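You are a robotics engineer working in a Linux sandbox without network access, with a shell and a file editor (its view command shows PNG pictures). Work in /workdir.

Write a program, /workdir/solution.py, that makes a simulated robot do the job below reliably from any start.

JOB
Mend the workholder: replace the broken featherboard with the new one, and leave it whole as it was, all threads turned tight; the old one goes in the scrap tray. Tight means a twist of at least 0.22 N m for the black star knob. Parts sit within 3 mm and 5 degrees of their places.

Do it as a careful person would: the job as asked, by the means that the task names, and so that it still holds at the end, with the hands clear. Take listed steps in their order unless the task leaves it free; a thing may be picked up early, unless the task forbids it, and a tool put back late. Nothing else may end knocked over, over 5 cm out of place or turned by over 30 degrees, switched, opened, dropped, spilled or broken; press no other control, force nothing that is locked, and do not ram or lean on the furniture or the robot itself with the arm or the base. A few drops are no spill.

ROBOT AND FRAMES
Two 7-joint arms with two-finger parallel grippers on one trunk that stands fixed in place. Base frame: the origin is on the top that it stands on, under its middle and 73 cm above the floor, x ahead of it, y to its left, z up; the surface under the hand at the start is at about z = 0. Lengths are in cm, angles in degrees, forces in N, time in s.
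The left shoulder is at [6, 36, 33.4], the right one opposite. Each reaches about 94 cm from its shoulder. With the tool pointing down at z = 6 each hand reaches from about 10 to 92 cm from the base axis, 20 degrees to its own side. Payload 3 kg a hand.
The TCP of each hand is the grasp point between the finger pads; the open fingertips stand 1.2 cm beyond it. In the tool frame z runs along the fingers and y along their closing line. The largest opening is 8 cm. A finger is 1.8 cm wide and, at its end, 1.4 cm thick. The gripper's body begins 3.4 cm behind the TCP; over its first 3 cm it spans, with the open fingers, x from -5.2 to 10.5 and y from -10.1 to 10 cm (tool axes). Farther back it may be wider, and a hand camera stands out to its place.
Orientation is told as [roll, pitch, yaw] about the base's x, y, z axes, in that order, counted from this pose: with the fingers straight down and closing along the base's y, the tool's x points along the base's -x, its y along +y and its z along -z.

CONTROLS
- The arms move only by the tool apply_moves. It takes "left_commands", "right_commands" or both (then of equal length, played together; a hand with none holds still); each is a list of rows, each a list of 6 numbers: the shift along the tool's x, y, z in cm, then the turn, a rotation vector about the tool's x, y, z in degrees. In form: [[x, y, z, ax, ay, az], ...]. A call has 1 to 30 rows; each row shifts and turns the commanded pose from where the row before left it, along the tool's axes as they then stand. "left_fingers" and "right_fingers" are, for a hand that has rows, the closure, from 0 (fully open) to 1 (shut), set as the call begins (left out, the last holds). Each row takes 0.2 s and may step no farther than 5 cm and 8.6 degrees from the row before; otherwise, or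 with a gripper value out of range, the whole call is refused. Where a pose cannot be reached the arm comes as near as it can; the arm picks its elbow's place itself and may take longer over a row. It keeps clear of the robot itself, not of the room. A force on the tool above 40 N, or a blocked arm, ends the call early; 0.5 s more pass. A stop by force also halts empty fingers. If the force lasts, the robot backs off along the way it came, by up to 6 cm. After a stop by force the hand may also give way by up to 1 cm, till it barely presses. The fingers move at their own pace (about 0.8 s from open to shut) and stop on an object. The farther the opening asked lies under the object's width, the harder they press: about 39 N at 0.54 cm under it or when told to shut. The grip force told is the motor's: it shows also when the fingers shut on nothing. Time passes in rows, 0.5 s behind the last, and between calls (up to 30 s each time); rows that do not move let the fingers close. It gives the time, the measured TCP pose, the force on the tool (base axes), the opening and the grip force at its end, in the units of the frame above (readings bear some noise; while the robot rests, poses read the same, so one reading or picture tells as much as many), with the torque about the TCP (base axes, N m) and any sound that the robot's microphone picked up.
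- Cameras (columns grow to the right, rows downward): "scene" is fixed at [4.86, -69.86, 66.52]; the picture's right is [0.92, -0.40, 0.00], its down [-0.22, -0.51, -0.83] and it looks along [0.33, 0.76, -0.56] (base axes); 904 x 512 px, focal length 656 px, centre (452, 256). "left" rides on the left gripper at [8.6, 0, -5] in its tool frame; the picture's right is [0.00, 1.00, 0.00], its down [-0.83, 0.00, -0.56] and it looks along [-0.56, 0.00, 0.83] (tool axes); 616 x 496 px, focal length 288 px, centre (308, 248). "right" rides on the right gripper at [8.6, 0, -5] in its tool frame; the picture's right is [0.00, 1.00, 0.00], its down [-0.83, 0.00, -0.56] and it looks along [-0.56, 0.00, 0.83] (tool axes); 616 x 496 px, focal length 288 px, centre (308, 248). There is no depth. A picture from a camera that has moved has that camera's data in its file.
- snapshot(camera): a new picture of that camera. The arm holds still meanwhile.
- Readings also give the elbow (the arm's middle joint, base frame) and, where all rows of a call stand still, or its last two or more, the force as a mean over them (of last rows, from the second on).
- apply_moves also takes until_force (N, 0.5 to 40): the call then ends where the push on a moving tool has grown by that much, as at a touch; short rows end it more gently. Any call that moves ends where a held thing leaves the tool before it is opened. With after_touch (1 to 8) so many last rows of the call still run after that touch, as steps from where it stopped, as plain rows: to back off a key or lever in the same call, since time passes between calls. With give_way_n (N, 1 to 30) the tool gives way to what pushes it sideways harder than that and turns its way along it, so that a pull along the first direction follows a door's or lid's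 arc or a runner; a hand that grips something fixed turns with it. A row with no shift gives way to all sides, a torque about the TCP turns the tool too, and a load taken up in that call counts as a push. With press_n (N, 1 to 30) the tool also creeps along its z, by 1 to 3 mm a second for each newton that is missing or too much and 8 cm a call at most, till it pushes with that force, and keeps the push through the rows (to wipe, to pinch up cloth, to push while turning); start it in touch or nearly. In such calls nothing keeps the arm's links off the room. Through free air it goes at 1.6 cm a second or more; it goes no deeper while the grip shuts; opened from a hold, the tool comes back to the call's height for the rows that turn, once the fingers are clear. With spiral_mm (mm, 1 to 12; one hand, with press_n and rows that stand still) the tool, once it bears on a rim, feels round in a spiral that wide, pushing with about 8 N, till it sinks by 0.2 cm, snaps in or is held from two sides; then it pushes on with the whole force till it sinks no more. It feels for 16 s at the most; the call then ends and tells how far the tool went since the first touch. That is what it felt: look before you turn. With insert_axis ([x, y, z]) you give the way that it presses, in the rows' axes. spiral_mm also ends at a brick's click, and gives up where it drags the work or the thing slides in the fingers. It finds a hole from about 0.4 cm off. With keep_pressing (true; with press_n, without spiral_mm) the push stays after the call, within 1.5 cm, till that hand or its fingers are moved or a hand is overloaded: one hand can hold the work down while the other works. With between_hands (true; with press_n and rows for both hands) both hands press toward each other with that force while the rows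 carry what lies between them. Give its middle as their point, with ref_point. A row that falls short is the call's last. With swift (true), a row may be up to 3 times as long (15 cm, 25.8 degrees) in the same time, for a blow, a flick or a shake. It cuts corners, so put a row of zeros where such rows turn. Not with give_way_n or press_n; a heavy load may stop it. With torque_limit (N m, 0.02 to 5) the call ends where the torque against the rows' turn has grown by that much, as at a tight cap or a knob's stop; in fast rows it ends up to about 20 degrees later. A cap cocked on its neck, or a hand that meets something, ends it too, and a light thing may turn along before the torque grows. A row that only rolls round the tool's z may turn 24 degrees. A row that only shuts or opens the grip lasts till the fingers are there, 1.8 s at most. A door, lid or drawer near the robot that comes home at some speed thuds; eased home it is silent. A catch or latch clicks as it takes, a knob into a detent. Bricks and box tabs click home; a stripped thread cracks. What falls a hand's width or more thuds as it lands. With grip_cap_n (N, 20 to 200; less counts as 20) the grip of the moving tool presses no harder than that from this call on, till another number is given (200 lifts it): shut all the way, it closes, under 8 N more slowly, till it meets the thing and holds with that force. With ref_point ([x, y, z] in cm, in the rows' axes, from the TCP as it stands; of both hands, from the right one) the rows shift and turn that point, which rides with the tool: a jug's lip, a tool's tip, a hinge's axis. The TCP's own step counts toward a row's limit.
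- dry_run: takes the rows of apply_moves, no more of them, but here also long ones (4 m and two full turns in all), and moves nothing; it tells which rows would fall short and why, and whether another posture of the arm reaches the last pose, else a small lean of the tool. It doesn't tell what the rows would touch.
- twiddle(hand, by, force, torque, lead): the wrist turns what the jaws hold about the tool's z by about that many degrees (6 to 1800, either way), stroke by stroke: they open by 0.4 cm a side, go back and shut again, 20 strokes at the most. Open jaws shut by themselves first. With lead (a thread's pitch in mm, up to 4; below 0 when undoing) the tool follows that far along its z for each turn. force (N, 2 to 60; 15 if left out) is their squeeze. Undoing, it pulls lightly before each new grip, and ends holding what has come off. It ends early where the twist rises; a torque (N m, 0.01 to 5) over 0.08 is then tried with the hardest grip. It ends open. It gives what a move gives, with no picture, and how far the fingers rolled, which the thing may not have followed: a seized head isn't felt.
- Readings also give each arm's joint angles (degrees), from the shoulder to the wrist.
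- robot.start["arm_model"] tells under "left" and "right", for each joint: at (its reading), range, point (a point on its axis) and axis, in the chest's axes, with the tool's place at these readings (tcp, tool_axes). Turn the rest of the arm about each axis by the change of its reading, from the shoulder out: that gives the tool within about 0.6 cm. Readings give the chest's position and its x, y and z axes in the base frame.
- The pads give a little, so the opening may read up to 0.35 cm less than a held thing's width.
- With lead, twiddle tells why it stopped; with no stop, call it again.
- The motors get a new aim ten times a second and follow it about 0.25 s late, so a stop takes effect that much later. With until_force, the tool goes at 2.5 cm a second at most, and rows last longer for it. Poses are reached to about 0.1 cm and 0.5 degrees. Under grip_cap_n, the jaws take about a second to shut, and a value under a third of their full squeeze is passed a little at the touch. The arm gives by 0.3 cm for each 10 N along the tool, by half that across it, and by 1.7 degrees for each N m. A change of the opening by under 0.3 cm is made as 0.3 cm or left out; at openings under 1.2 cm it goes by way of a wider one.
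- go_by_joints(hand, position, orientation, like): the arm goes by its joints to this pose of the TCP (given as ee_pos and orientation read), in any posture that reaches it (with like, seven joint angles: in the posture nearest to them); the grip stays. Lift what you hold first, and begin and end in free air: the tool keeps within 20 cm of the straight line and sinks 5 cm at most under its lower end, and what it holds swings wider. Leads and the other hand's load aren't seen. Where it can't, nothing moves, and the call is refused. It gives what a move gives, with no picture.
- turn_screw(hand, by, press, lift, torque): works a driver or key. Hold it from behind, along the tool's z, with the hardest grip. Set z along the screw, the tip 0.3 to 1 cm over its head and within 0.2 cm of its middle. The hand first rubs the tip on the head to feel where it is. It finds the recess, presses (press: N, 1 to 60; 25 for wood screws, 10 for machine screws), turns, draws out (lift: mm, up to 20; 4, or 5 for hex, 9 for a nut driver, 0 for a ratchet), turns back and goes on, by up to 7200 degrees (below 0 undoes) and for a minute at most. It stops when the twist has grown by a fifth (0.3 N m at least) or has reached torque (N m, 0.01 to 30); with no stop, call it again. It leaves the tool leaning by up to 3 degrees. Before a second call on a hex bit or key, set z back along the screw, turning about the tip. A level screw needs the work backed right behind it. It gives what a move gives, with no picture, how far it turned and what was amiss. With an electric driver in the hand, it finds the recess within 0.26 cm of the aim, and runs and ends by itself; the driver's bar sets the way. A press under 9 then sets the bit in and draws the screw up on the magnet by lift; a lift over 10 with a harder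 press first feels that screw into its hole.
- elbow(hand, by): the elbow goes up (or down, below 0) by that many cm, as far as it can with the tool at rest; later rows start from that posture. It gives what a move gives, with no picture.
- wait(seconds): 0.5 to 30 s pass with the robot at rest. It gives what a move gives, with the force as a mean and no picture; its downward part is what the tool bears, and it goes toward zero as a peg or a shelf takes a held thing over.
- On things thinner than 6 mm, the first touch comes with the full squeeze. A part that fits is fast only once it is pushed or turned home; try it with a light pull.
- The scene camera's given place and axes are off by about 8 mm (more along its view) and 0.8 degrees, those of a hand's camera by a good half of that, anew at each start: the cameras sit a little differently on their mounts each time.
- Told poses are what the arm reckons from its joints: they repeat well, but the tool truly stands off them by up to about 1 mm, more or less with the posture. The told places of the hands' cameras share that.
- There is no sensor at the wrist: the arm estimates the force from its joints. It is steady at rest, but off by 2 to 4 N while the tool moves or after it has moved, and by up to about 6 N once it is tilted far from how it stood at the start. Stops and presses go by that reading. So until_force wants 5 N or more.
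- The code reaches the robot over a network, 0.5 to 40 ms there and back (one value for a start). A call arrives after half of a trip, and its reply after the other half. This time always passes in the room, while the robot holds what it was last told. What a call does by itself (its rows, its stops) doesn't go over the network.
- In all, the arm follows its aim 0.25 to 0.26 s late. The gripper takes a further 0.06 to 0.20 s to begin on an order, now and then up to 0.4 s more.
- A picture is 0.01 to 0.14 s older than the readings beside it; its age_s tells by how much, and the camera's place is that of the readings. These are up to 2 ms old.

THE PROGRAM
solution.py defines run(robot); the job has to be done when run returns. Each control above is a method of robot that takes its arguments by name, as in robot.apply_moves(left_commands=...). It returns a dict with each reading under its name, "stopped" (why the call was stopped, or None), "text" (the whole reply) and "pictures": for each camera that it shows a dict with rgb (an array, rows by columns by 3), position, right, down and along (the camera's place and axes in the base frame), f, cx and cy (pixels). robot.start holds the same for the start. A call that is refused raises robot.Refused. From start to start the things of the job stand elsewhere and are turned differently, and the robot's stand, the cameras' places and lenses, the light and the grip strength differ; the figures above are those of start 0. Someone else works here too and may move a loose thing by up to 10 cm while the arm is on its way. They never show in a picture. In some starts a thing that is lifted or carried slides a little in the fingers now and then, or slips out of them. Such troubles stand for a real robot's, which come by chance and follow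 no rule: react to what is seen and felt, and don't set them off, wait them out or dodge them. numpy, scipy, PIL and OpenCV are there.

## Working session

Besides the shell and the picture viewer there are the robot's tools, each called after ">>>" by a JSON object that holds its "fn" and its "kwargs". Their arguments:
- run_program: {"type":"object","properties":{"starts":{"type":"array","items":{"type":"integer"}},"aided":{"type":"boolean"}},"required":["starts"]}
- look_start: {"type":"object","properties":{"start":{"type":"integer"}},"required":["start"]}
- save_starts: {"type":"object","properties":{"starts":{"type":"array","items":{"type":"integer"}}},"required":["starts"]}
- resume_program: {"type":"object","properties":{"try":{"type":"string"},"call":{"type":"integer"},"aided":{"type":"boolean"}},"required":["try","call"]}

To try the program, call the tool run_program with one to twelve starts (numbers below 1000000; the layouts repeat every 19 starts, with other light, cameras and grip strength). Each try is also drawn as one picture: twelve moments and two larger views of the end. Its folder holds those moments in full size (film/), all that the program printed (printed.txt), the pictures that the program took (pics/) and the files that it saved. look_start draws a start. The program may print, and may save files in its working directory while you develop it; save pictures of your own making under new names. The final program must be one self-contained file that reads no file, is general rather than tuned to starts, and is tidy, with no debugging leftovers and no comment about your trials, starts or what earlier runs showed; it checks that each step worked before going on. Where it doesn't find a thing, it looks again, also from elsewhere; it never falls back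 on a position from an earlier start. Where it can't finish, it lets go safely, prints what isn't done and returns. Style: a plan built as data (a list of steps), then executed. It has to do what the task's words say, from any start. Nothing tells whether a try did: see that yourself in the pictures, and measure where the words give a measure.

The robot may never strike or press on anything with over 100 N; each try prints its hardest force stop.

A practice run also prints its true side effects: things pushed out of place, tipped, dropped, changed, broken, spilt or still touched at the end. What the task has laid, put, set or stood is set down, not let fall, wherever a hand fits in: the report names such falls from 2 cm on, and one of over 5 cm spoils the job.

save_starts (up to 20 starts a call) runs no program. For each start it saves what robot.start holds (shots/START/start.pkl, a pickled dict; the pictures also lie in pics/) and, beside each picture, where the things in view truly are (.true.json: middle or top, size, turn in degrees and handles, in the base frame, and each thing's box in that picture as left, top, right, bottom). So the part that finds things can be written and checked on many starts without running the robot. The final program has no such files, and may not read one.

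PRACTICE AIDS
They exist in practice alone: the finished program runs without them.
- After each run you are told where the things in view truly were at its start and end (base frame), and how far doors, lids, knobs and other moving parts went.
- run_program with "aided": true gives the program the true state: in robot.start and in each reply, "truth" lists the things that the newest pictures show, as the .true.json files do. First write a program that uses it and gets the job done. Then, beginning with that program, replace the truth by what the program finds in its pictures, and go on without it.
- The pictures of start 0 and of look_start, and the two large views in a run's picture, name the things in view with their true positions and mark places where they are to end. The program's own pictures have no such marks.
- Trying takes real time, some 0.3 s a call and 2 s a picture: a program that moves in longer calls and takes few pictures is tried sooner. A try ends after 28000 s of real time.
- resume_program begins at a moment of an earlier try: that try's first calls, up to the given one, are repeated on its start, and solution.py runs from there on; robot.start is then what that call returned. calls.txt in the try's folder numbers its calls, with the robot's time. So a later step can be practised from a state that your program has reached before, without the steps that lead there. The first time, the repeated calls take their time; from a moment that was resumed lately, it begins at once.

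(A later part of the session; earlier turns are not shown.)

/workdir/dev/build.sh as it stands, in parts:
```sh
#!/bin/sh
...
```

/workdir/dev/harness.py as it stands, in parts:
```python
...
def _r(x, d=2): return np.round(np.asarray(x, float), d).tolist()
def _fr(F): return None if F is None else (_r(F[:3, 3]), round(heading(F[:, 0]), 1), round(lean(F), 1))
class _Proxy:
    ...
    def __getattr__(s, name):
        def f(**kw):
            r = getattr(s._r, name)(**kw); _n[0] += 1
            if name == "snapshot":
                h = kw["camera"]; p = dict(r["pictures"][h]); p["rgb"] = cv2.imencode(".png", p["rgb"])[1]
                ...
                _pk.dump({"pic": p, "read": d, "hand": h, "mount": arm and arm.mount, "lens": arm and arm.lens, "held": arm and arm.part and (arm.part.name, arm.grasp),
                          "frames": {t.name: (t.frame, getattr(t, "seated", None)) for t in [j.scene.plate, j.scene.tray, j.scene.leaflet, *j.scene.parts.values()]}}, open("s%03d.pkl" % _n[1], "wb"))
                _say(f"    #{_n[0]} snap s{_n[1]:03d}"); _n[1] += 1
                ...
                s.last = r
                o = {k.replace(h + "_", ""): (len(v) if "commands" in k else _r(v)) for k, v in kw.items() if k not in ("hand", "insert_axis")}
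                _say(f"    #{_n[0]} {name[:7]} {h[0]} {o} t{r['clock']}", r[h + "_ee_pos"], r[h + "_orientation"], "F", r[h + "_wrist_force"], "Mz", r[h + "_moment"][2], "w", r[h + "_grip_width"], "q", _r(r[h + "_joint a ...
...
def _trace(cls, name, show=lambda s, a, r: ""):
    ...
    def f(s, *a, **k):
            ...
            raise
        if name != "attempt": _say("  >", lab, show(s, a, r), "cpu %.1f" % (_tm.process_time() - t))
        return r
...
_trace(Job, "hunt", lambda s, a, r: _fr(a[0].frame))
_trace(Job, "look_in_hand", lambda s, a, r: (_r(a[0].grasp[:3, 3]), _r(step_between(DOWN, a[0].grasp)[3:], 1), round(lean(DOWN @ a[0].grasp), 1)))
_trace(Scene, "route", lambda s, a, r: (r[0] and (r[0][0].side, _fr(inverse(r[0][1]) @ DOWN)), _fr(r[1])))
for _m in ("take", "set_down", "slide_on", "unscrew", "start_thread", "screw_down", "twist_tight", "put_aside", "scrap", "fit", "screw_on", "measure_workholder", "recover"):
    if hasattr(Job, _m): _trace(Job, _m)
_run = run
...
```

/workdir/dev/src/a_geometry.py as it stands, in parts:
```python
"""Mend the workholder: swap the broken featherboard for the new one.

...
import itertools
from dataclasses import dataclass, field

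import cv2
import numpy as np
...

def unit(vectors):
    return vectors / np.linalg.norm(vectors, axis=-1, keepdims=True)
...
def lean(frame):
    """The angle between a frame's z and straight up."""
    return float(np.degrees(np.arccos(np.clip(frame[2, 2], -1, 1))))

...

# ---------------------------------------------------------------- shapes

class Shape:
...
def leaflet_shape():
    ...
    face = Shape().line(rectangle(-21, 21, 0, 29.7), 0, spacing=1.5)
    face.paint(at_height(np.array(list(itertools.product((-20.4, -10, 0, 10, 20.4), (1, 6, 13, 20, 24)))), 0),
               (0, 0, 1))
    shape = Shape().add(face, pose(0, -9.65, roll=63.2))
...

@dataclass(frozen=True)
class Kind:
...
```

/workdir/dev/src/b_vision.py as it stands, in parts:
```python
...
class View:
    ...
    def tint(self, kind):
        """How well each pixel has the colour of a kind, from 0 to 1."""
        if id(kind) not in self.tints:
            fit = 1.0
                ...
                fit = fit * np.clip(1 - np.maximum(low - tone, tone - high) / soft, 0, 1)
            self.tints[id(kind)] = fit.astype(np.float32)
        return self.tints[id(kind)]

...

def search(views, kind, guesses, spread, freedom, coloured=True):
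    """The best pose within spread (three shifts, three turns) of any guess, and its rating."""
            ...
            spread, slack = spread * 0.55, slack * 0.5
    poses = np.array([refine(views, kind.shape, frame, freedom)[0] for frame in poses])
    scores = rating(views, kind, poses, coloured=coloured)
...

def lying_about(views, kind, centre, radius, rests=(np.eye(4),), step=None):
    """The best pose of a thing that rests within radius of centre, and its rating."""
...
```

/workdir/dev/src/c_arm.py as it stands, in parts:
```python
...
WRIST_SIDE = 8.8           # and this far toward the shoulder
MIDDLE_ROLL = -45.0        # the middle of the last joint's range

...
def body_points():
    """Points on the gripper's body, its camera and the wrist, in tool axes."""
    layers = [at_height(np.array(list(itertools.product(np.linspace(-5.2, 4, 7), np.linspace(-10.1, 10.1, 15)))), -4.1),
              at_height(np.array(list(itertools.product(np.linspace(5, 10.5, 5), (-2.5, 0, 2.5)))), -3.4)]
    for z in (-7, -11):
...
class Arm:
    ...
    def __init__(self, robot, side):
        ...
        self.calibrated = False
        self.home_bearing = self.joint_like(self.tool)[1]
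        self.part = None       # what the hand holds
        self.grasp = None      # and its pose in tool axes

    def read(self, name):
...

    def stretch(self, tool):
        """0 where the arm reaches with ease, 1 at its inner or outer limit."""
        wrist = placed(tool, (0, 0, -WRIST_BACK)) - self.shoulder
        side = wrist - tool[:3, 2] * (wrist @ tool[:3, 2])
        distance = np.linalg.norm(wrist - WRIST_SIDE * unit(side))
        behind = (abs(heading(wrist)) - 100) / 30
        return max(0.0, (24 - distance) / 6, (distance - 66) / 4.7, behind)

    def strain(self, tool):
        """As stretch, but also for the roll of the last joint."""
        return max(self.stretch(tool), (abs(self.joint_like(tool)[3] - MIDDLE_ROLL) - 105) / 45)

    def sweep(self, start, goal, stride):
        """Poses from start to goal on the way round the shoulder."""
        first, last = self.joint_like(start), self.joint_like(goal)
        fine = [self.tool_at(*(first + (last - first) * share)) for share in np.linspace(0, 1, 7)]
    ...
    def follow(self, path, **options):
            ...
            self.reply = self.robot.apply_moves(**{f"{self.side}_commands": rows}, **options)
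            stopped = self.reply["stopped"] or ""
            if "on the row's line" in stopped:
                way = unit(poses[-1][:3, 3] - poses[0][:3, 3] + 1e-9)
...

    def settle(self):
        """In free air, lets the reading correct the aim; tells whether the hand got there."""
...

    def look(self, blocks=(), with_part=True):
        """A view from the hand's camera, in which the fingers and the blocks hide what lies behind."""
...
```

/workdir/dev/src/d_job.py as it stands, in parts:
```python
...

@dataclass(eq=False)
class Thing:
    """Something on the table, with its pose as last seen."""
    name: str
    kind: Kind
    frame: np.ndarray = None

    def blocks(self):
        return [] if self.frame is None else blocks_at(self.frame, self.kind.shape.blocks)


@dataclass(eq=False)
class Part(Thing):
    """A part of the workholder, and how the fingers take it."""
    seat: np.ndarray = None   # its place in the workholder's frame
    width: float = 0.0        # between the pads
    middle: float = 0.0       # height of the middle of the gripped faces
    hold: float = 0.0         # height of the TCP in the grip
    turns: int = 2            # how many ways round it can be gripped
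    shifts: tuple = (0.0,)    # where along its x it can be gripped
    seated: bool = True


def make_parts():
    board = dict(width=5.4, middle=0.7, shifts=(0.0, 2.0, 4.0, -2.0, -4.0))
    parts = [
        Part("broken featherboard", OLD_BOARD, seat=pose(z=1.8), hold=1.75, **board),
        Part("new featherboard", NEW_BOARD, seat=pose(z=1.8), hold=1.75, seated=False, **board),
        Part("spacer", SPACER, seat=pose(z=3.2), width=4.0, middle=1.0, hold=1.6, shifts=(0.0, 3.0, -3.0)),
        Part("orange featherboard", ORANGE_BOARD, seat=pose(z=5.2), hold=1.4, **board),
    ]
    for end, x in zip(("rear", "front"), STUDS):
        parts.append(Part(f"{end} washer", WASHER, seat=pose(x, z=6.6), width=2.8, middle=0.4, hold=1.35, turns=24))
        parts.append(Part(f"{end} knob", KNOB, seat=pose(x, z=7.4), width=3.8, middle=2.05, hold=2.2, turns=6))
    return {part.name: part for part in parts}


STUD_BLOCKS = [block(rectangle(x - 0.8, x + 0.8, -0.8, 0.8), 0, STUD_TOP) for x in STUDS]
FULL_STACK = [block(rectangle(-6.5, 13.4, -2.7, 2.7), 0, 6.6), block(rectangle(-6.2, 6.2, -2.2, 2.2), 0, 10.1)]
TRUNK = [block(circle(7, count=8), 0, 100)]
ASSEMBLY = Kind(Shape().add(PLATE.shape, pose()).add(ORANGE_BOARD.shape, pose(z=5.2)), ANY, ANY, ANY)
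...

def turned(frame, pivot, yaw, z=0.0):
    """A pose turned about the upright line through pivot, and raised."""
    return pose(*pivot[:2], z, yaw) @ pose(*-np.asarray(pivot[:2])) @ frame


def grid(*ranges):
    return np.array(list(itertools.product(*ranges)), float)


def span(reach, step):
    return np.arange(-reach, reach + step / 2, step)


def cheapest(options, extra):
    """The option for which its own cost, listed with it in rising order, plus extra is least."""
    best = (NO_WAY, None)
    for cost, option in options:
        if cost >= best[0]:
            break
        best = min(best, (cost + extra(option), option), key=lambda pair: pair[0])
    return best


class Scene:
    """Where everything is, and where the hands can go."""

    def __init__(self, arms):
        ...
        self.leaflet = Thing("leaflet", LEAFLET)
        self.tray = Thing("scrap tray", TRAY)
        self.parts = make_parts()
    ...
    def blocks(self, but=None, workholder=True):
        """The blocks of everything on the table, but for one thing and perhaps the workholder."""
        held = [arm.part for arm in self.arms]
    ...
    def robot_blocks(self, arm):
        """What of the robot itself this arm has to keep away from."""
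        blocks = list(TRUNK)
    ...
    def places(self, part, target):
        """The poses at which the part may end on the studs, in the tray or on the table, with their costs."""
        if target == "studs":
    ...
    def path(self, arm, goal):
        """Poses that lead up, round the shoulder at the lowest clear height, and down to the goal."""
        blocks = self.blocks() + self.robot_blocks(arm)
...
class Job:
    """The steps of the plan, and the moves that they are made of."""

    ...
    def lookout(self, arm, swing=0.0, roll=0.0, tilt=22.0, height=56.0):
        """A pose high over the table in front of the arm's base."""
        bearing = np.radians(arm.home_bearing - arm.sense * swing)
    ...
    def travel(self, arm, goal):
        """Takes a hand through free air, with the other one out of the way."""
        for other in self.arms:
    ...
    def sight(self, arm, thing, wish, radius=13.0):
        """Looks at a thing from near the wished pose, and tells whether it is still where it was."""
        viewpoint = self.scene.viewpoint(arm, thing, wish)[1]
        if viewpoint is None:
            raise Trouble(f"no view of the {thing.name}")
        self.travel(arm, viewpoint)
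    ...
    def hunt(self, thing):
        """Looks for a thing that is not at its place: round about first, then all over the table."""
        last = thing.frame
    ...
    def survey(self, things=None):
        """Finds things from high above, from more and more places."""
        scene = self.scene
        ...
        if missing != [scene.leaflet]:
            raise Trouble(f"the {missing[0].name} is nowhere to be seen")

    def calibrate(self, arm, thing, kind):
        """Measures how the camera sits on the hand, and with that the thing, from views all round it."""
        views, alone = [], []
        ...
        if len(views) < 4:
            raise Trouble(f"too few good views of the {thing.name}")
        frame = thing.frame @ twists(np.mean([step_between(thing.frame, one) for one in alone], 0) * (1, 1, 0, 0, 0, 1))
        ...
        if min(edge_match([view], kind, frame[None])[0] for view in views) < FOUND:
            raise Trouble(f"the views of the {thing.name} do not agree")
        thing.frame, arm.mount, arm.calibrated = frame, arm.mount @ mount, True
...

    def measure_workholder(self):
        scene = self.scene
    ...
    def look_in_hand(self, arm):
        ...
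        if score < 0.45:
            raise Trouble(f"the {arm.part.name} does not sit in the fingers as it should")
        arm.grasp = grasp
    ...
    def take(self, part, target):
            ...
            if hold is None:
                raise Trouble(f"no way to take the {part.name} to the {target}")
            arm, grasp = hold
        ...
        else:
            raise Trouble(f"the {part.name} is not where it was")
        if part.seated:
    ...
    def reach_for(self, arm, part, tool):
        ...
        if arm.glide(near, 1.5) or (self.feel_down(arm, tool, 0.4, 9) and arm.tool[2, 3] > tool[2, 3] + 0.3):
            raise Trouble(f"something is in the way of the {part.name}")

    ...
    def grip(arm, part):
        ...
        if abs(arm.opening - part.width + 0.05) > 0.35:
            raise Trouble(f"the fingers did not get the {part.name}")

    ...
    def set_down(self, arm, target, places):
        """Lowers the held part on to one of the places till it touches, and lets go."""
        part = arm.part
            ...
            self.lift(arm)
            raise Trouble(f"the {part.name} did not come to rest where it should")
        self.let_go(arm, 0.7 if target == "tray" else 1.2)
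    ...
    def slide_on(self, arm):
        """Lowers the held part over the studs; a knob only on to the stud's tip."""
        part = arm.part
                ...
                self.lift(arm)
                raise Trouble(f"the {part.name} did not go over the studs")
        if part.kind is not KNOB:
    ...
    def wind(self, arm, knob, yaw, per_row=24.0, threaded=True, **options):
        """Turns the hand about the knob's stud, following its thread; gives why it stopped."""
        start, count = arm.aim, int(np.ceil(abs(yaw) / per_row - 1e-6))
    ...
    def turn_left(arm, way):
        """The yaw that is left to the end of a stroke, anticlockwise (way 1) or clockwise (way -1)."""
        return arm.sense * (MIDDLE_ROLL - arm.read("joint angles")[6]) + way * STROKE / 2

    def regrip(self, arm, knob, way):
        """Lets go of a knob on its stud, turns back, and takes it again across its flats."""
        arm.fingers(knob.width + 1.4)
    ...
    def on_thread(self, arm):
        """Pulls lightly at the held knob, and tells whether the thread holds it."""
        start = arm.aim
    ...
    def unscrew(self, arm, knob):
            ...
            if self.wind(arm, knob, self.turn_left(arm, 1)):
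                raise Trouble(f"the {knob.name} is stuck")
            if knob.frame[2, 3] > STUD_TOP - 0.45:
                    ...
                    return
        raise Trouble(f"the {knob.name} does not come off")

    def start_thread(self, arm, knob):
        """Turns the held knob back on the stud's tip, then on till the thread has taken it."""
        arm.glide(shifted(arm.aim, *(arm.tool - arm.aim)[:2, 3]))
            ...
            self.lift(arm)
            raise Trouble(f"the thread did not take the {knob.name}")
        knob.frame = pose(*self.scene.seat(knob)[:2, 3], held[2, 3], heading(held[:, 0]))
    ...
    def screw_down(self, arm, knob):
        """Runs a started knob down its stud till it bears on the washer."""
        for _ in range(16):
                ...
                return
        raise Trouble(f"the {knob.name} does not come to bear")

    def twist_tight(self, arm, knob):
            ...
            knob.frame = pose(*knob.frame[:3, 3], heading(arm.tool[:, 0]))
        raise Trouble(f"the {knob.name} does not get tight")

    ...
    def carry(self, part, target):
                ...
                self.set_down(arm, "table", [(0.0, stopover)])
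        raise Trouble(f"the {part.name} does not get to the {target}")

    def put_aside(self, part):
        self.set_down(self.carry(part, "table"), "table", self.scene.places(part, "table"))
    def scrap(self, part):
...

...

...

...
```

```bash
cd /workdir && W=330 dev/lg.sh 010_start7 466 495 | sed -E 's/ t[0-9.]+ / /'; grep -n "twiddle" -A1 runs/010_start7/log.txt | cut -c1-700
```

```text
#466 l 1 fingers: 0.35 [35.56 36.57 9.74] [-0.1 0.1 -126.6] F [-2.2 1.8 1.5] w 5.16 
#467 l 1 [35.56 36.58 9.75] [-0.1 0.1 -126.6] F [-2.2 1.8 1.4] w 5.16 
#468 l 8 [35.37 36.48 9.67] [0 -0.1 54.3] F [0.5 1.2 -0.2] w 5.16 
#469 l 1 fingers: 1 [35.45 36.42 9.7] [-0.1 -0.1 53.9] F [3.2 1.5 0.8] w 3.75 
#470 l 19 torque_limit: 0.35 [35.55 36.58 9.63] [0.2 0.1 -126.3] F [4 7.8 1.6] w 3.75 
#471 l 1 fingers: 0.35 [35.55 36.58 9.63] [0.2 0.2 -126.7] F [-0.9 0.6 -0.6] w 5.16 
#472 l 1 [35.54 36.58 9.62] [0.2 0.1 -126.7] F [-1 0.5 -0.5] w 5.16 
#473 l 8 [35.43 36.46 9.72] [-0.2 -0.2 54.3] F [-0.1 -1.3 1.2] w 5.16 
#474 l 1 fingers: 1 [35.45 36.42 9.74] [-0.2 -0.1 53.6] F [4.9 -0.2 -1] w 3.72 
#475 l 19 torque_limit: 0.35 [35.54 36.56 9.68] [0.2 0.2 -126.9] F [7.7 7.6 0.4] w 3.72 
#476 l 1 fingers: 0.35 [35.55 36.56 9.68] [0.2 0.2 -126.9] F [-0.8 0.2 0.3] w 5.22 
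#477 l 1 [35.55 36.56 9.68] [0.2 0.1 -126.8] F [-0.8 0.2 0.3] w 5.22 
#478 l 8 [35.39 36.45 9.69] [0.1 -0.1 53.8] F [0.8 1.5 0.7] w 5.22 
#479 l 1 fingers: 1 [35.44 36.42 9.7] [0.1 0 53] F [2.6 -0.8 -0.8] w 3.72 
#480 l 19 torque_limit: 0.35 [35.55 36.56 9.63] [0.1 0.2 -128.1] F [9.1 10.7 -2.8] w 3.72 
#481 l 1 fingers: 0.35 [35.55 36.56 9.62] [0.1 0.2 -128.3] F [-0.6 0.4 1.4] w 5.22 
#482 l 1 [35.55 36.56 9.62] [0.1 0.2 -128.3] F [-0.6 0.4 1.4] w 5.22 
#483 l 8 [35.37 36.45 9.69] [-0.1 -0.1 52.3] F [-1.4 0.8 0.7] w 5.22 
#484 l 1 fingers: 1 [35.42 36.4 9.69] [-0.1 -0.1 52.1] F [4.8 2.8 2.7] w 3.72 
#485 l 18 torque_limit: 0.35 [35.56 36.61 9.67] [0.1 0.2 -112.1] F [-3.8 -0.6 4] Mz -0.57 w 3.72 STOP r17 the torque grew by the amount asked; the commanded pose is now the measured one
> screw_down left front knob 
#486 l 1 fingers: 0.35 [35.56 36.61 9.67] [0.1 0.2 -111.6] F [0 -0.5 1.1] w 5.22 
#487 l 1 [35.36 36.5 9.54] [0.1 0.2 -111.5] F [0.8 0 0.8] w 5.22 
#488 l 8 [35.41 36.54 9.55] [-0.2 0.2 68.9] F [0.9 1.2 1] w 5.22 
#489 l 1 fingers: 1 [35.48 36.46 9.55] [-0.3 0.2 68.6] F [2 0.3 -0.5] w 3.72 
#490 twiddle l by: 480 force: 30 lead: 1.25 torque: 0.5 [35.49 36.48 9.54] [0 0.3 56.1] F [-1.3 1.8 0.4] w 5.76 STOP the twist at the wrist rose to the torque asked for
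X [fingers rolled: 1 strokes: 2 stopped: the twist at the wrist rose to the torque asked for]
#491 l 1 fingers: 0.35 [35.49 36.48 9.54] [0 0.3 56.1] F [-1.1 1.8 0.3] w 5.16 
#492 l 2 [35.46 36.48 13.54] [-0.1 0.2 56.1] F [-0.1 -0.4 1.9] w 5.16 
> twist_tight left front knob 
#493 l 2 [40.56 36.52 13.52] [0.1 0.3 56.1] F [1 0.5 1.1] w 5.16 
#494 elbow l by: 20 [40.49 36.51 13.53] [0 0.2 56.1] F [-0.5 0.3 0.9] w 5.16 
X [left hand out of reach approached as far as the arm can: row 1]
#495 snap s045
T black star knob 35.5 36.5 8.7 -124 0
search ([35.4 36.49 7.4] -63.6 0.0) 0.81
search ([29.38 32.1 0] 41.4 0.0) 0.17
> sight left front knob  (True ([35.4 36.49 7.4] -63.6 0.0))
> screw_on front knob 
== attempt screw_on rear knob call 495
> route rear knob studs ((left ([0 -0 2.2] 180 0.0)) None)
738:    #490 twiddle l {'by': 480.0, 'force': 30.0, 'lead': 1.25, 'torque': 0.5} t1006.1 [35.49, 36.48, 9.54] [0.0, 0.3, 56.1] F [-1.3, 1.8, 0.4] Mz -0.19 w 5.76 q [-62.0, -18.0, 76.0, 171.0, 53.0, 22.0, 19.0] STOP the twist at the wrist rose to the torque asked for
739-      X ['fingers rolled: 1.0', 'strokes: 2', 'stopped: the twist at the wrist rose to the torque asked for']
```

```bash
cd /workdir && cp -r dev/src dev/src_v1 && python3 - <<'EOF'
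p='dev/src/a_geometry.py'; s=open(p).read()
def rep(a,b):
    global s
    assert s.count(a)==1,(s.count(a),a)
    s=s.replace(a,b)
rep("from dataclasses import dataclass, field\n","from dataclasses import dataclass\nfrom functools import cached_property\n")
rep('''def unit(vectors):''','''def turned(frame, pivot, yaw, z=0.0):
    """A pose turned about the upright line through pivot, and raised."""
    return pose(*pivot[:2], z, yaw) @ pose(*-np.asarray(pivot[:2])) @ frame


def placed_at_each(frames, points):
    return points @ frames[:, :3, :3].transpose(0, 2, 1) + frames[:, None, :3, 3]


def grid(*ranges):
    return np.array(list(itertools.product(*ranges)), float)


def span(reach, step):
    return np.arange(-reach, reach + step / 2, step)


def disc(centre, radius, step):
    """Points on the table within radius of centre."""
    x, y = np.meshgrid(span(radius, step), span(radius, step))
    inside = np.hypot(x, y) <= radius + 1e-6
    return at_height(np.c_[x[inside], y[inside]] + centre[:2], 0)


def unit(vectors):''')
rep('''    return float(np.degrees(np.arccos(np.clip(frame[2, 2], -1, 1))))''','''    return np.degrees(np.arccos(np.clip(frame[..., 2, 2], -1, 1)))''')
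rep('''# ---------------------------------------------------------------- shapes
''','''class Ground:
    """The height of whatever stands on the table round a centre."""
    CELL = 0.2
    SKY = 1e4

    def __init__(self, blocks, centre, reach):
        self.corner = centre[:2] - reach
        x, y = np.meshgrid(span(reach, self.CELL), span(reach, self.CELL), indexing="ij")
        rays = np.dstack([x, y, np.full(x.shape, -self.SKY)])
        depth = first_hit(rays, blocks_at(inverse(pose(*centre[:2], self.SKY)), blocks))
        self.heights = np.maximum(self.SKY * (1 - depth), 0).astype(np.float32)

    def under(self, points):
        cells = np.clip((points[..., :2] - self.corner) / self.CELL + 0.5, 0, len(self.heights) - 1)
        return self.heights[cells[..., 0].astype(int), cells[..., 1].astype(int)]

    def lift_for(self, points):
        """How far each set of points has to rise to rest on the ground."""
        return (self.under(points) - points[..., 2]).max(-1)


# ---------------------------------------------------------------- shapes
''')
rep('''    face.paint(at_height(np.array(list(itertools.product((-20.4, -10, 0, 10, 20.4), (1, 6, 13, 20, 24)))), 0),
               (0, 0, 1))''','''    face.paint(grid((-20.4, -10, 0, 10, 20.4), (1, 6, 13, 20, 24), [0]), (0, 0, 1))''')
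s=s[:s.index("@dataclass(frozen=True)")]+'''@dataclass(eq=False)
class Kind:
    """A sort of thing: its shape, its colour and its symmetry."""
    shape: Shape
    red: tuple              # range of log(red / green)
    blue: tuple             # range of log(blue / green)
    light: tuple            # range of log(brightness / that of the surroundings)
    period: float = 360.0   # the turn about z that leaves it as it was
    rolls: tuple = (0,)     # the turns about x at which it can lie

    @cached_property
    def size(self):
        """How far it reaches from its origin."""
        return float(np.linalg.norm(self.shape.edges[:, 0, :2], axis=1).max())

    @cached_property
    def middle(self):
        points = self.shape.edges[:, 0]
        return (points.min(0) + points.max(0)) / 2

    @cached_property
    def rests(self):
        """Its poses when it lies on the table in each way that it can."""
        frames = [pose(roll=roll) for roll in self.rolls]
        return [shifted(frame, z=-self.shape.points(frame)[:, 2].min()) for frame in frames]


ANY = (-9.0, 9.0)
BOARD_ROLLS = (0, 180, 90, -90)
PLATE = Kind(plate_shape(), (-0.3, 0.08), (-0.45, -0.1), ANY)
LEAFLET = Kind(leaflet_shape(), (0.0, 0.2), (-0.25, 0.0), (-0.15, 9.0))
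TRAY = Kind(tray_shape(), (0.45, 1.6), (-0.45, 0.0), ANY, 180)
NEW_BOARD = Kind(board_shape(), (-0.05, 0.3), (-0.5, -0.05), (0.25, 9.0), 360, BOARD_ROLLS)
OLD_BOARD = Kind(board_shape(), (0.1, 0.33), (-0.33, -0.1), (-9.0, 0.3), 360, BOARD_ROLLS)
ORANGE_BOARD = Kind(board_shape(), (0.5, 1.6), (-1.6, -0.3), ANY, 360, BOARD_ROLLS)
SPACER = Kind(spacer_shape(), (0.38, 0.75), (-0.55, -0.15), (-9.0, 0.2), 180, (0, 90))
WASHER = Kind(washer_shape(), (0.15, 1.1), (-3.0, -0.6), ANY, 0, (0, 90))
KNOB = Kind(knob_shape(), (-0.05, 0.22), (-0.22, 0.1), (-9.0, -0.15), 60, (0, 60, 90, 180))
ASSEMBLY = Kind(Shape().add(PLATE.shape, pose()).add(ORANGE_BOARD.shape, pose(z=5.2)), ANY, ANY, ANY)
'''
open(p,'w').write(s)

p='dev/src/b_vision.py'; s=open(p).read()
rep("id(kind) not in self.tints","kind not in self.tints")
rep("self.tints[id(kind)] = fit","self.tints[kind] = fit")
rep("return self.tints[id(kind)]","return self.tints[kind]")
rep('''def search(views, kind, guesses, spread, freedom, coloured=True):''','''def search(views, kind, guesses, spread, freedom, coloured=True, reaches=(4, 3, 2, 2)):''')
rep('''refine(views, kind.shape, frame, freedom)[0] for frame in poses''','''refine(views, kind.shape, frame, freedom, reaches)[0] for frame in poses''')
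s=s[:s.index("def lying_about")]+'''def around(frame, x, y, z, about_x, about_y, about_z):
    """The poses on a grid of shifts and turns round a pose."""
    steps = grid(x, y, z, about_x, about_y, about_z)
    return nudged(np.tile(frame, (len(steps), 1, 1)), steps)


def colour_near(views, kind, points):
    """How much of a kind's colour shows round each point; a hidden point counts for little."""
    total = np.zeros(len(points))
    for view in views:
        place = placed(inverse(view.camera), points).T
        column, row, seen = view.pixels(*place)
        width = int(np.clip(kind.size * view.focal / np.median(np.abs(place[2])), 3, 151))
        near = cv2.blur(view.tint(kind), (width, width))[row.astype(int), column.astype(int)]
        total += near * np.where(seen, 1, 0.4 * (column > 0))
    return total


def lying_about(views, kind, centre, radius, rests=(np.eye(4),)):
    """The best pose of a thing that rests on the table within radius of centre, and its rating."""
    step = float(np.clip(radius / 20, 0.3, 0.25 + kind.size / 12))
    turn = min(np.degrees(1.6 * step / kind.size), 20.0)
    spots = disc(centre, radius, step)
    guesses = []
    for rest in rests:
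        period = kind.period if abs(rest[2, 2]) > 0.99 else 360.0
        yaws = np.linspace(0, period, max(int(period / turn), 1), endpoint=False)
        colour = colour_near(views, kind, spots + (0, 0, placed(rest, kind.shape.skin[:, 0])[:, 2].mean()))
        best = np.argsort(-colour)[:600000 // len(yaws) // len(rests)]
        near = spots[best[colour[best] > 0.12]]
        frames = np.tile([pose(yaw=yaw) @ rest for yaw in yaws], (len(near), 1, 1, 1))
        frames[..., :3, 3] += near[:, None]
        guesses.append(frames.reshape(-1, 4, 4))
    guesses = np.concatenate(guesses)
    if not len(guesses):
        return pose(*centre[:2]), 0.0
    spread = (0.6 * step, 0.6 * step, 0, 0, 0, 0.6 * turn)
    return search(views, kind, guesses, spread, (1, 1, 0, 0, 0, 5))


def fallen(views, kind, ground, centre, radius):
    """The best pose of a thing that lies or leans anyhow within radius of centre, and its rating."""
    step = 0.4 + kind.size / 16
    turn = min(np.degrees(2 * step / kind.size), 15.0)
    spots = disc(centre, radius, step)
    colour = colour_near(views, kind, spots + np.outer(ground.under(spots) + 1, (0, 0, 1)))
    spots = spots[np.argsort(-colour)[:int(150 + 30 * kind.size)]]
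    points = kind.shape.edges[::len(kind.shape.edges) // 45, 0]
    leanings = grid((0, 7, -7, 15, -15, 25, -25), (0, 14, -14, 30, -30))
    guesses = []
    for roll in kind.rolls:
        leaning = np.array([pose(pitch=pitch, roll=roll + aside) for pitch, aside in leanings]) @ pose(*-kind.middle)
        for yaw in np.arange(0, 360, turn):
            frames = pose(yaw=yaw) @ leaning
            heights = ground.lift_for(placed_at_each(frames, points) + spots[:, None, None])
            spot, way = np.nonzero(heights < heights.min(1, keepdims=True) + 0.05 + 0.03 * kind.size)
            frames = frames[way]
            frames[:, :3, 3] += np.c_[spots[spot, :2], heights[spot, way]]
            guesses.append(frames)
    spread = (0.6 * step, 0.6 * step, 0.2, 0.25 * turn, 0.25 * turn, 0.6 * turn)
    frame, score = search(views, kind, np.concatenate(guesses), spread, (1, 1, 1, 8, 8, 8), reaches=(6, 4, 3, 2, 2))
    level = pose(*frame[:2, 3], 0, heading(frame[:, 0]))
    level = shifted(level, z=ground.lift_for(placed(level, points * (0.8, 0.8, 1))))
    level = refine(views, kind.shape, level, (1, 1, 0, 0, 0, 5))[0]
    as_good = rating(views, kind, level[None])[0]
    return (level, float(as_good)) if as_good > score - 0.07 else (frame, score)
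'''
open(p,'w').write(s)

p='dev/src/c_arm.py'; s=open(p).read()
rep('''MIDDLE_ROLL = -45.0 ''','''UPPER_ARM = 32.7
FOREARM = 39.3
MIDDLE_ROLL = -45.0 ''')
rep("np.array(list(itertools.product(np.linspace(-5.2, 4, 7), np.linspace(-10.1, 10.1, 15))))","grid(np.linspace(-5.2, 4, 7), np.linspace(-10.1, 10.1, 15))")
rep("np.array(list(itertools.product(np.linspace(5, 10.5, 5), (-2.5, 0, 2.5))))","grid(np.linspace(5, 10.5, 5), (-2.5, 0, 2.5))")
rep('''        self.grasp = None      # and its pose in tool axes
''','''        self.grasp = None      # its pose in tool axes
        self.pinch = 0.0       # and the opening at which it was gripped
        self.balked = []       # the places that it has failed to reach
''')
rep('''        self.home_bearing = self.joint_like(self.tool)[1]
''','''        self.home_bearing = self.joint_like(self.tool)[1]
        self.home_joints = self.read("joint angles")
''')
old=s[s.index("    def stretch(self"):s.index("    def strain(self")]
rep(old,'''    def stretch(self, tool):
        """0 where the arm reaches with ease, 1 where it meets a limit or the trunk."""
        wrist = placed(tool, (0, 0, -WRIST_BACK)) - self.shoulder
        side = wrist - tool[:3, 2] * (wrist @ tool[:3, 2])
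        centre = wrist - WRIST_SIDE * unit(side)
        distance = np.linalg.norm(centre)
        fold = np.arccos(np.clip((distance ** 2 + FOREARM ** 2 - UPPER_ARM ** 2) / (2 * distance * FOREARM), -1, 1))
        outward = unit(wrist[:2])
        bend = 90 + np.degrees(np.arcsin(centre[2] / distance) - fold - np.arcsin(outward @ tool[:2, 2]))
        along = np.clip(-self.shoulder[:2] @ outward, 0, np.linalg.norm(wrist[:2]))
        trunk = np.linalg.norm(self.shoulder[:2] + along * outward)
        behind = abs(heading(wrist)) - 100
        return max(0.0, (24 - distance) / 6, (distance - 66) / 4.7, (10 - bend) / 22, (14 - trunk) / 9, behind / 30)

''')
rep('''            stopped = self.reply["stopped"] or ""
            if "on the row's line" in stopped:''','''            stopped = self.reply["stopped"] or ("out of reach" if "out of reach" in self.reply["text"] else "")
            if "on the row's line" in stopped:''')
old=s[s.index("    def settle(self"):s.index("    def look(self")]
rep(old,'''    def press(self, force, path=None, **options):
        """Pushes straight down with a force, at rest or along a path."""
        return self.follow(path or [self.aim] * 10, press_n=force, insert_axis=(-self.aim[2, :3]).tolist(), **options)

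    def settle(self):
        """In free air, lets the reading correct the aim; tells whether the hand got there."""
        miss = step_between(self.aim, self.tool)
        arrived = np.linalg.norm(miss[:3]) < 1.0 and np.linalg.norm(miss[3:]) < 4
        self.aim = self.aim @ twists(0.4 * miss) if arrived else self.tool
        return arrived

    @property
    def twisted(self):
        """Whether the elbow has swung far aside."""
        return abs(self.read("joint angles")[2]) > 75

    def raise_elbow(self):
        """Brings the elbow back up where it has begun to swing aside."""
        outward = unit(self.tool[:2, 3] - self.shoulder[:2])
        offset = self.read("elbow")[:2] - self.shoulder[:2]
        if abs(outward[0] * offset[1] - outward[1] * offset[0]) > 12 and self.stretch(self.aim) < 0.3:
            self.call("elbow", by=20)

    def untwist(self):
        """High in free air, takes a posture like the one at the start."""
        self.call("go_by_joints", position=self.read("ee_pos").tolist(),
                  orientation=self.read("orientation").tolist(), like=self.home_joints.tolist())

''')
open(p,'w').write(s)
EOF
cat > dev/src/d_scene.py <<'EOF'


# ---------------------------------------------------------------- the things of the job

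HOVER = 13.5               # height of the TCP between moves, clear of the whole stack
LOWEST_OVER_STUDS = 3.97   # any lower, and the gripper's body meets the studs
LEVEL = 4.0                # the lean up to which a part lies level
NO_WAY = 100.0             # the cost of what cannot be done

STUD_BLOCKS = [block(rectangle(x - 0.8, x + 0.8, -0.8, 0.8), 0, STUD_TOP) for x in STUDS]
FULL_STACK = [block(rectangle(-6.5, 13.4, -2.7, 2.7), 0, 6.6), block(rectangle(-6.2, 6.2, -2.2, 2.2), 0, 10.1)]
TRUNK = [block(circle(7, count=8), 0, 100)]


@dataclass(eq=False)
class Thing:
    """Something on the table, with its pose as last seen."""
    name: str
    kind: Kind
    frame: np.ndarray = None
    on_studs: bool = False

    @property
    def middle(self):
        return placed(self.frame, self.kind.middle)

    def blocks(self):
        return [] if self.frame is None else blocks_at(self.frame, self.kind.shape.blocks)


@dataclass(eq=False)
class Part(Thing):
    """A part of the workholder, and how the fingers take it."""
    seat: np.ndarray = None   # its place in the workholder's frame
    waist: float = 0.0        # height of the middle of the gripped faces
    hold: float = 0.0         # height of the TCP in the plain grip
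    turns: int = 2            # how many ways round it can be gripped
    shifts: tuple = (0.0,)    # where along its x it can be gripped
    fussy: bool = False       # whether it goes on the studs only in a plain grip

    def width(self, grasp):
        return float(np.ptp(self.kind.shape.points(grasp)[:, 1]))

    @cached_property
    def grips(self):
        """The poses that the tool can have in the part's frame, and their costs: 0 for a plain grip."""
        pinches = [(0.0, pose(yaw=360 * turn / self.turns)) for turn in range(self.turns)]
        if self.kind is KNOB:
            pinches += [(1.5, frame @ pose(yaw=30)) for _, frame in pinches]
        elif self.kind is not WASHER:
            pinches += [(1.5, frame @ pose(roll=90)) for _, frame in pinches]
        tilts = [(0.01 * abs(tilt), pose(pitch=180 + tilt)) for tilt in range(-180, 180, 15)]
        depths = [(3 * abs(back), pose(z=self.waist - self.hold - back)) for back in (0, 0.3, 0.65, 1, -0.6)]
        spots = [(0.4 * abs(x), pose(x, z=self.waist)) for x in self.shifts]
        ways = list(itertools.product(spots, pinches, tilts, depths))
        return (np.array([np.linalg.multi_dot([frame for _, frame in way]) for way in ways]),
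                np.array([sum(cost for cost, _ in way) for way in ways]))


@dataclass(eq=False)
class Hold:
    """A way to take a part: with which arm, and the part's pose in its tool's axes."""
    cost: float
    arm: Arm
    grasp: np.ndarray
    plain: bool


def make_parts():
    board = dict(waist=0.7, shifts=(0.0, 2.0, 4.0, 7.0, -2.0, -4.0))
    parts = [
        Part("broken featherboard", OLD_BOARD, seat=pose(z=1.8), hold=1.75, **board),
        Part("new featherboard", NEW_BOARD, seat=pose(z=1.8), hold=1.75, fussy=True, **board),
        Part("spacer", SPACER, seat=pose(z=3.2), waist=1.0, hold=1.6, shifts=(0.0, 3.0, -3.0)),
        Part("orange featherboard", ORANGE_BOARD, seat=pose(z=5.2), hold=1.4, **board),
    ]
    for end, x in zip(("rear", "front"), STUDS):
        parts.append(Part(f"{end} washer", WASHER, seat=pose(x, z=6.6), waist=0.4, hold=1.35, turns=24))
        parts.append(Part(f"{end} knob", KNOB, seat=pose(x, z=7.4), waist=2.05, hold=2.2, turns=6, fussy=True))
    for part in parts:
        part.on_studs = part.kind is not NEW_BOARD
    return {part.name: part for part in parts}


def hovering(tool):
    return shifted(tool, z=max(HOVER - tool[2, 3], 2.0))


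def by_cost(options):
    return sorted(options, key=lambda option: option[0])


def cheapest(options, extra):
    """The option for which its own cost, listed with it in rising order, plus extra is least."""
    best = (NO_WAY, None)
    for cost, option in options:
        if cost >= best[0]:
            break
        best = min(best, (cost + extra(option), option), key=lambda pair: pair[0])
    return best


class Scene:
    """Where everything is, and where the hands can go."""

    def __init__(self, arms):
        self.arms = arms
        self.plate = Thing("workholder", PLATE)
        self.leaflet = Thing("leaflet", LEAFLET)
        self.tray = Thing("scrap tray", TRAY)
        self.parts = make_parts()
        self.clutter = []      # blocks where something unknown was felt
        self.measurer = None   # the arm that last measured the workholder; the arms disagree a little

    def seat(self, part):
        return self.plate.frame @ part.seat

    def locate(self, thing, frame):
        """Notes where a thing is; what is on the studs goes with the workholder."""
        if thing is self.plate:
            for part in self.parts.values():
                if part.on_studs:
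                    part.frame = frame @ (part.seat if part.frame is None else inverse(thing.frame) @ part.frame)
        thing.frame = frame

    def in_place(self, part):
        return part.on_studs and part.frame[2, 3] < part.seat[2, 3] + 0.3

    def in_tray(self, part):
        points = part.kind.shape.points(inverse(self.tray.frame) @ part.frame)
        return bool((np.abs(points) < (12.2, 5.7, 3.0)).all())

    def blocks(self, but=None, workholder=True):
        """The blocks of everything on the table, but for one thing and perhaps the workholder."""
        left_out = [but] + [arm.part for arm in self.arms]
        things = [self.leaflet, self.tray] + [part for part in self.parts.values() if workholder or not part.on_studs]
        blocks = [planes for thing in things if thing not in left_out for planes in thing.blocks()]
        if workholder and self.plate.frame is not None and but is not self.plate:
            blocks += self.plate.blocks() + blocks_at(self.plate.frame, STUD_BLOCKS)
        return blocks

    def screens(self, thing):
        """The blocks that hide a thing from a camera, and those that hide its twin."""
        twins = [other for other in self.parts.values() if other.kind is thing.kind and other is not thing]
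        return self.blocks(thing) + [blocks_at(twin.frame, [block(circle(twin.kind.size + 0.5, count=8), 0, 3.2)])[0]
                                     for twin in twins]

    def robot_blocks(self, arm):
        """What of the robot itself this arm has to keep away from."""
        blocks = list(TRUNK)
        for other in self.arms:
            blocks.append(block(circle(9 if other is arm else 11, *other.shoulder[:2], 8), 0, 45))
        return blocks

    @staticmethod
    def hindrance(arm, tool, opening, blocks, lowest=0.1):
        """The cost of having the hand at a pose and on the way to it: 0 if easy, NO_WAY if it cannot be."""
        way = [tool, hovering(tool), tool @ pose(z=-3)]
        strain = max(arm.strain(one) for one in way[:2])
        if strain > 1:
            return NO_WAY
        body = np.vstack([placed(one, BODY) for one in way])
        fingers = placed(tool, finger_points(opening))
        body_gap = min(clearance(body, blocks), body[:, 2].min())
        finger_gap = clearance(fingers, blocks)
        if body_gap < 0.2 or finger_gap < -0.3 or fingers[:, 2].min() < lowest:
            return NO_WAY
        balked = sum(np.linalg.norm(place - tool[:2, 3]) < 4 for place in arm.balked)
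        return 4 * strain ** 2 + 2 * max(0, 2 - body_gap) + 6 * max(0, 0.6 - finger_gap) + 5 * balked

    def holds(self, part, frame, on_studs, margin=5.0):
        """The ways to take the part at frame that cost at most a margin more than the best, in order."""
        tools, odd = part.grips
        placings = frame @ tools
        slant, skew = 180 - lean(placings), np.degrees(np.arcsin(np.clip(np.abs(placings[:, 2, 1]), 0, 1)))
        backward = (part.kind.period == 360) & (tools[:, 0, 0] > 0)
        costs = odd + 0.14 * slant + 0.1 * skew + 0.7 * backward
        usable = (odd == 0) if on_studs else (slant < 53) & (skew < 12 + 2 * part.kind.size)
        blocks = {arm: self.blocks(part, not on_studs) + self.robot_blocks(arm) for arm in self.arms}
        holds, best = [], NO_WAY
        for i in sorted(np.flatnonzero(usable), key=costs.__getitem__):
            if costs[i] > best + margin:
                break
            if clearance(placed(tools[i], BODY), part.kind.shape.blocks) < 0.3:
                continue
            grasp = inverse(tools[i])
            for arm in self.arms:
                cost = costs[i] + 2 * (not arm.calibrated) + 0.5 * (arm is not self.measurer)
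                cost += self.hindrance(arm, placings[i], part.width(grasp) + 1.2, blocks[arm])
                if cost < NO_WAY:
                    holds.append(Hold(cost, arm, grasp, odd[i] == 0))
                    best = min(best, cost)
        return sorted(holds, key=lambda hold: hold.cost)

    def places(self, part, target, rest=np.eye(4)):
        """The poses at which the part may end on the studs, in the tray or on the table, with their costs."""
        if target == "studs":
            yaws = np.arange(0, 360, part.kind.period or 15)
            return [(2.0 * (part.kind is SPACER and yaw > 0), self.seat(part) @ pose(yaw=yaw)) for yaw in yaws]
        if target == "tray":
            return [(abs(x), self.tray.frame @ pose(x, yaw=yaw) @ pose(-part.kind.middle[0], z=TRAY_FLOOR) @ lying)
                    for x in (0, 0.8, -0.8) for yaw in (0, 180) for lying in part.kind.rests[:2]]
        spots = grid(span(32.5, 2.5) + 3.5, np.arange(-27.5, 21, 2.5), [0], [0], [0], np.arange(0, 360, 30))
        local = twists(spots[np.hypot(spots[:, 0] - 3.5, spots[:, 1]) < 33])
        frames = self.plate.frame @ local @ rest
        points = placed_at_each(frames, part.kind.shape.edges[::5, 0])
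        gap = clearance(points, self.blocks(part) + self.robot_blocks(None) + self.clutter)
        costs = (0.06 * np.linalg.norm(local[:, :2, 3], axis=1) + 0.3 * np.abs(local[:, 1, 0])
                 + 0.1 * np.maximum(local[:, 1, 3], 0) + np.maximum(5 - gap, 0))
        return [(costs[i], frames[i]) for i in np.argsort(costs) if gap[i] > 3 and points[i, :, 0].min() > 8]

    def berth(self, arm, part, grasp, target, places):
        """The best of the places for a part held with this grasp: (cost, place)."""
        blocks = self.blocks(part, target != "studs") + self.robot_blocks(arm)
        if target != "studs":
            blocks += blocks_at(self.plate.frame, FULL_STACK)
        opening = part.width(grasp) + (0.7 if target == "tray" else 1.2)

        def extra(frame):
            tool = frame @ inverse(grasp)
            return NO_WAY if lean(tool) < 125 else self.hindrance(arm, tool, opening, blocks, -0.7)

        return cheapest(places, extra)

    def direct(self, part, holds, target, places):
        """The best of the holds for taking the part straight to one of the places: (cost, hold)."""
        options = [(hold.cost, hold) for hold in holds if hold.plain or not (part.fussy and target == "studs")]
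        return cheapest(options, lambda hold: self.berth(hold.arm, part, hold.grasp, target, places)[0])

    def route(self, part, target):
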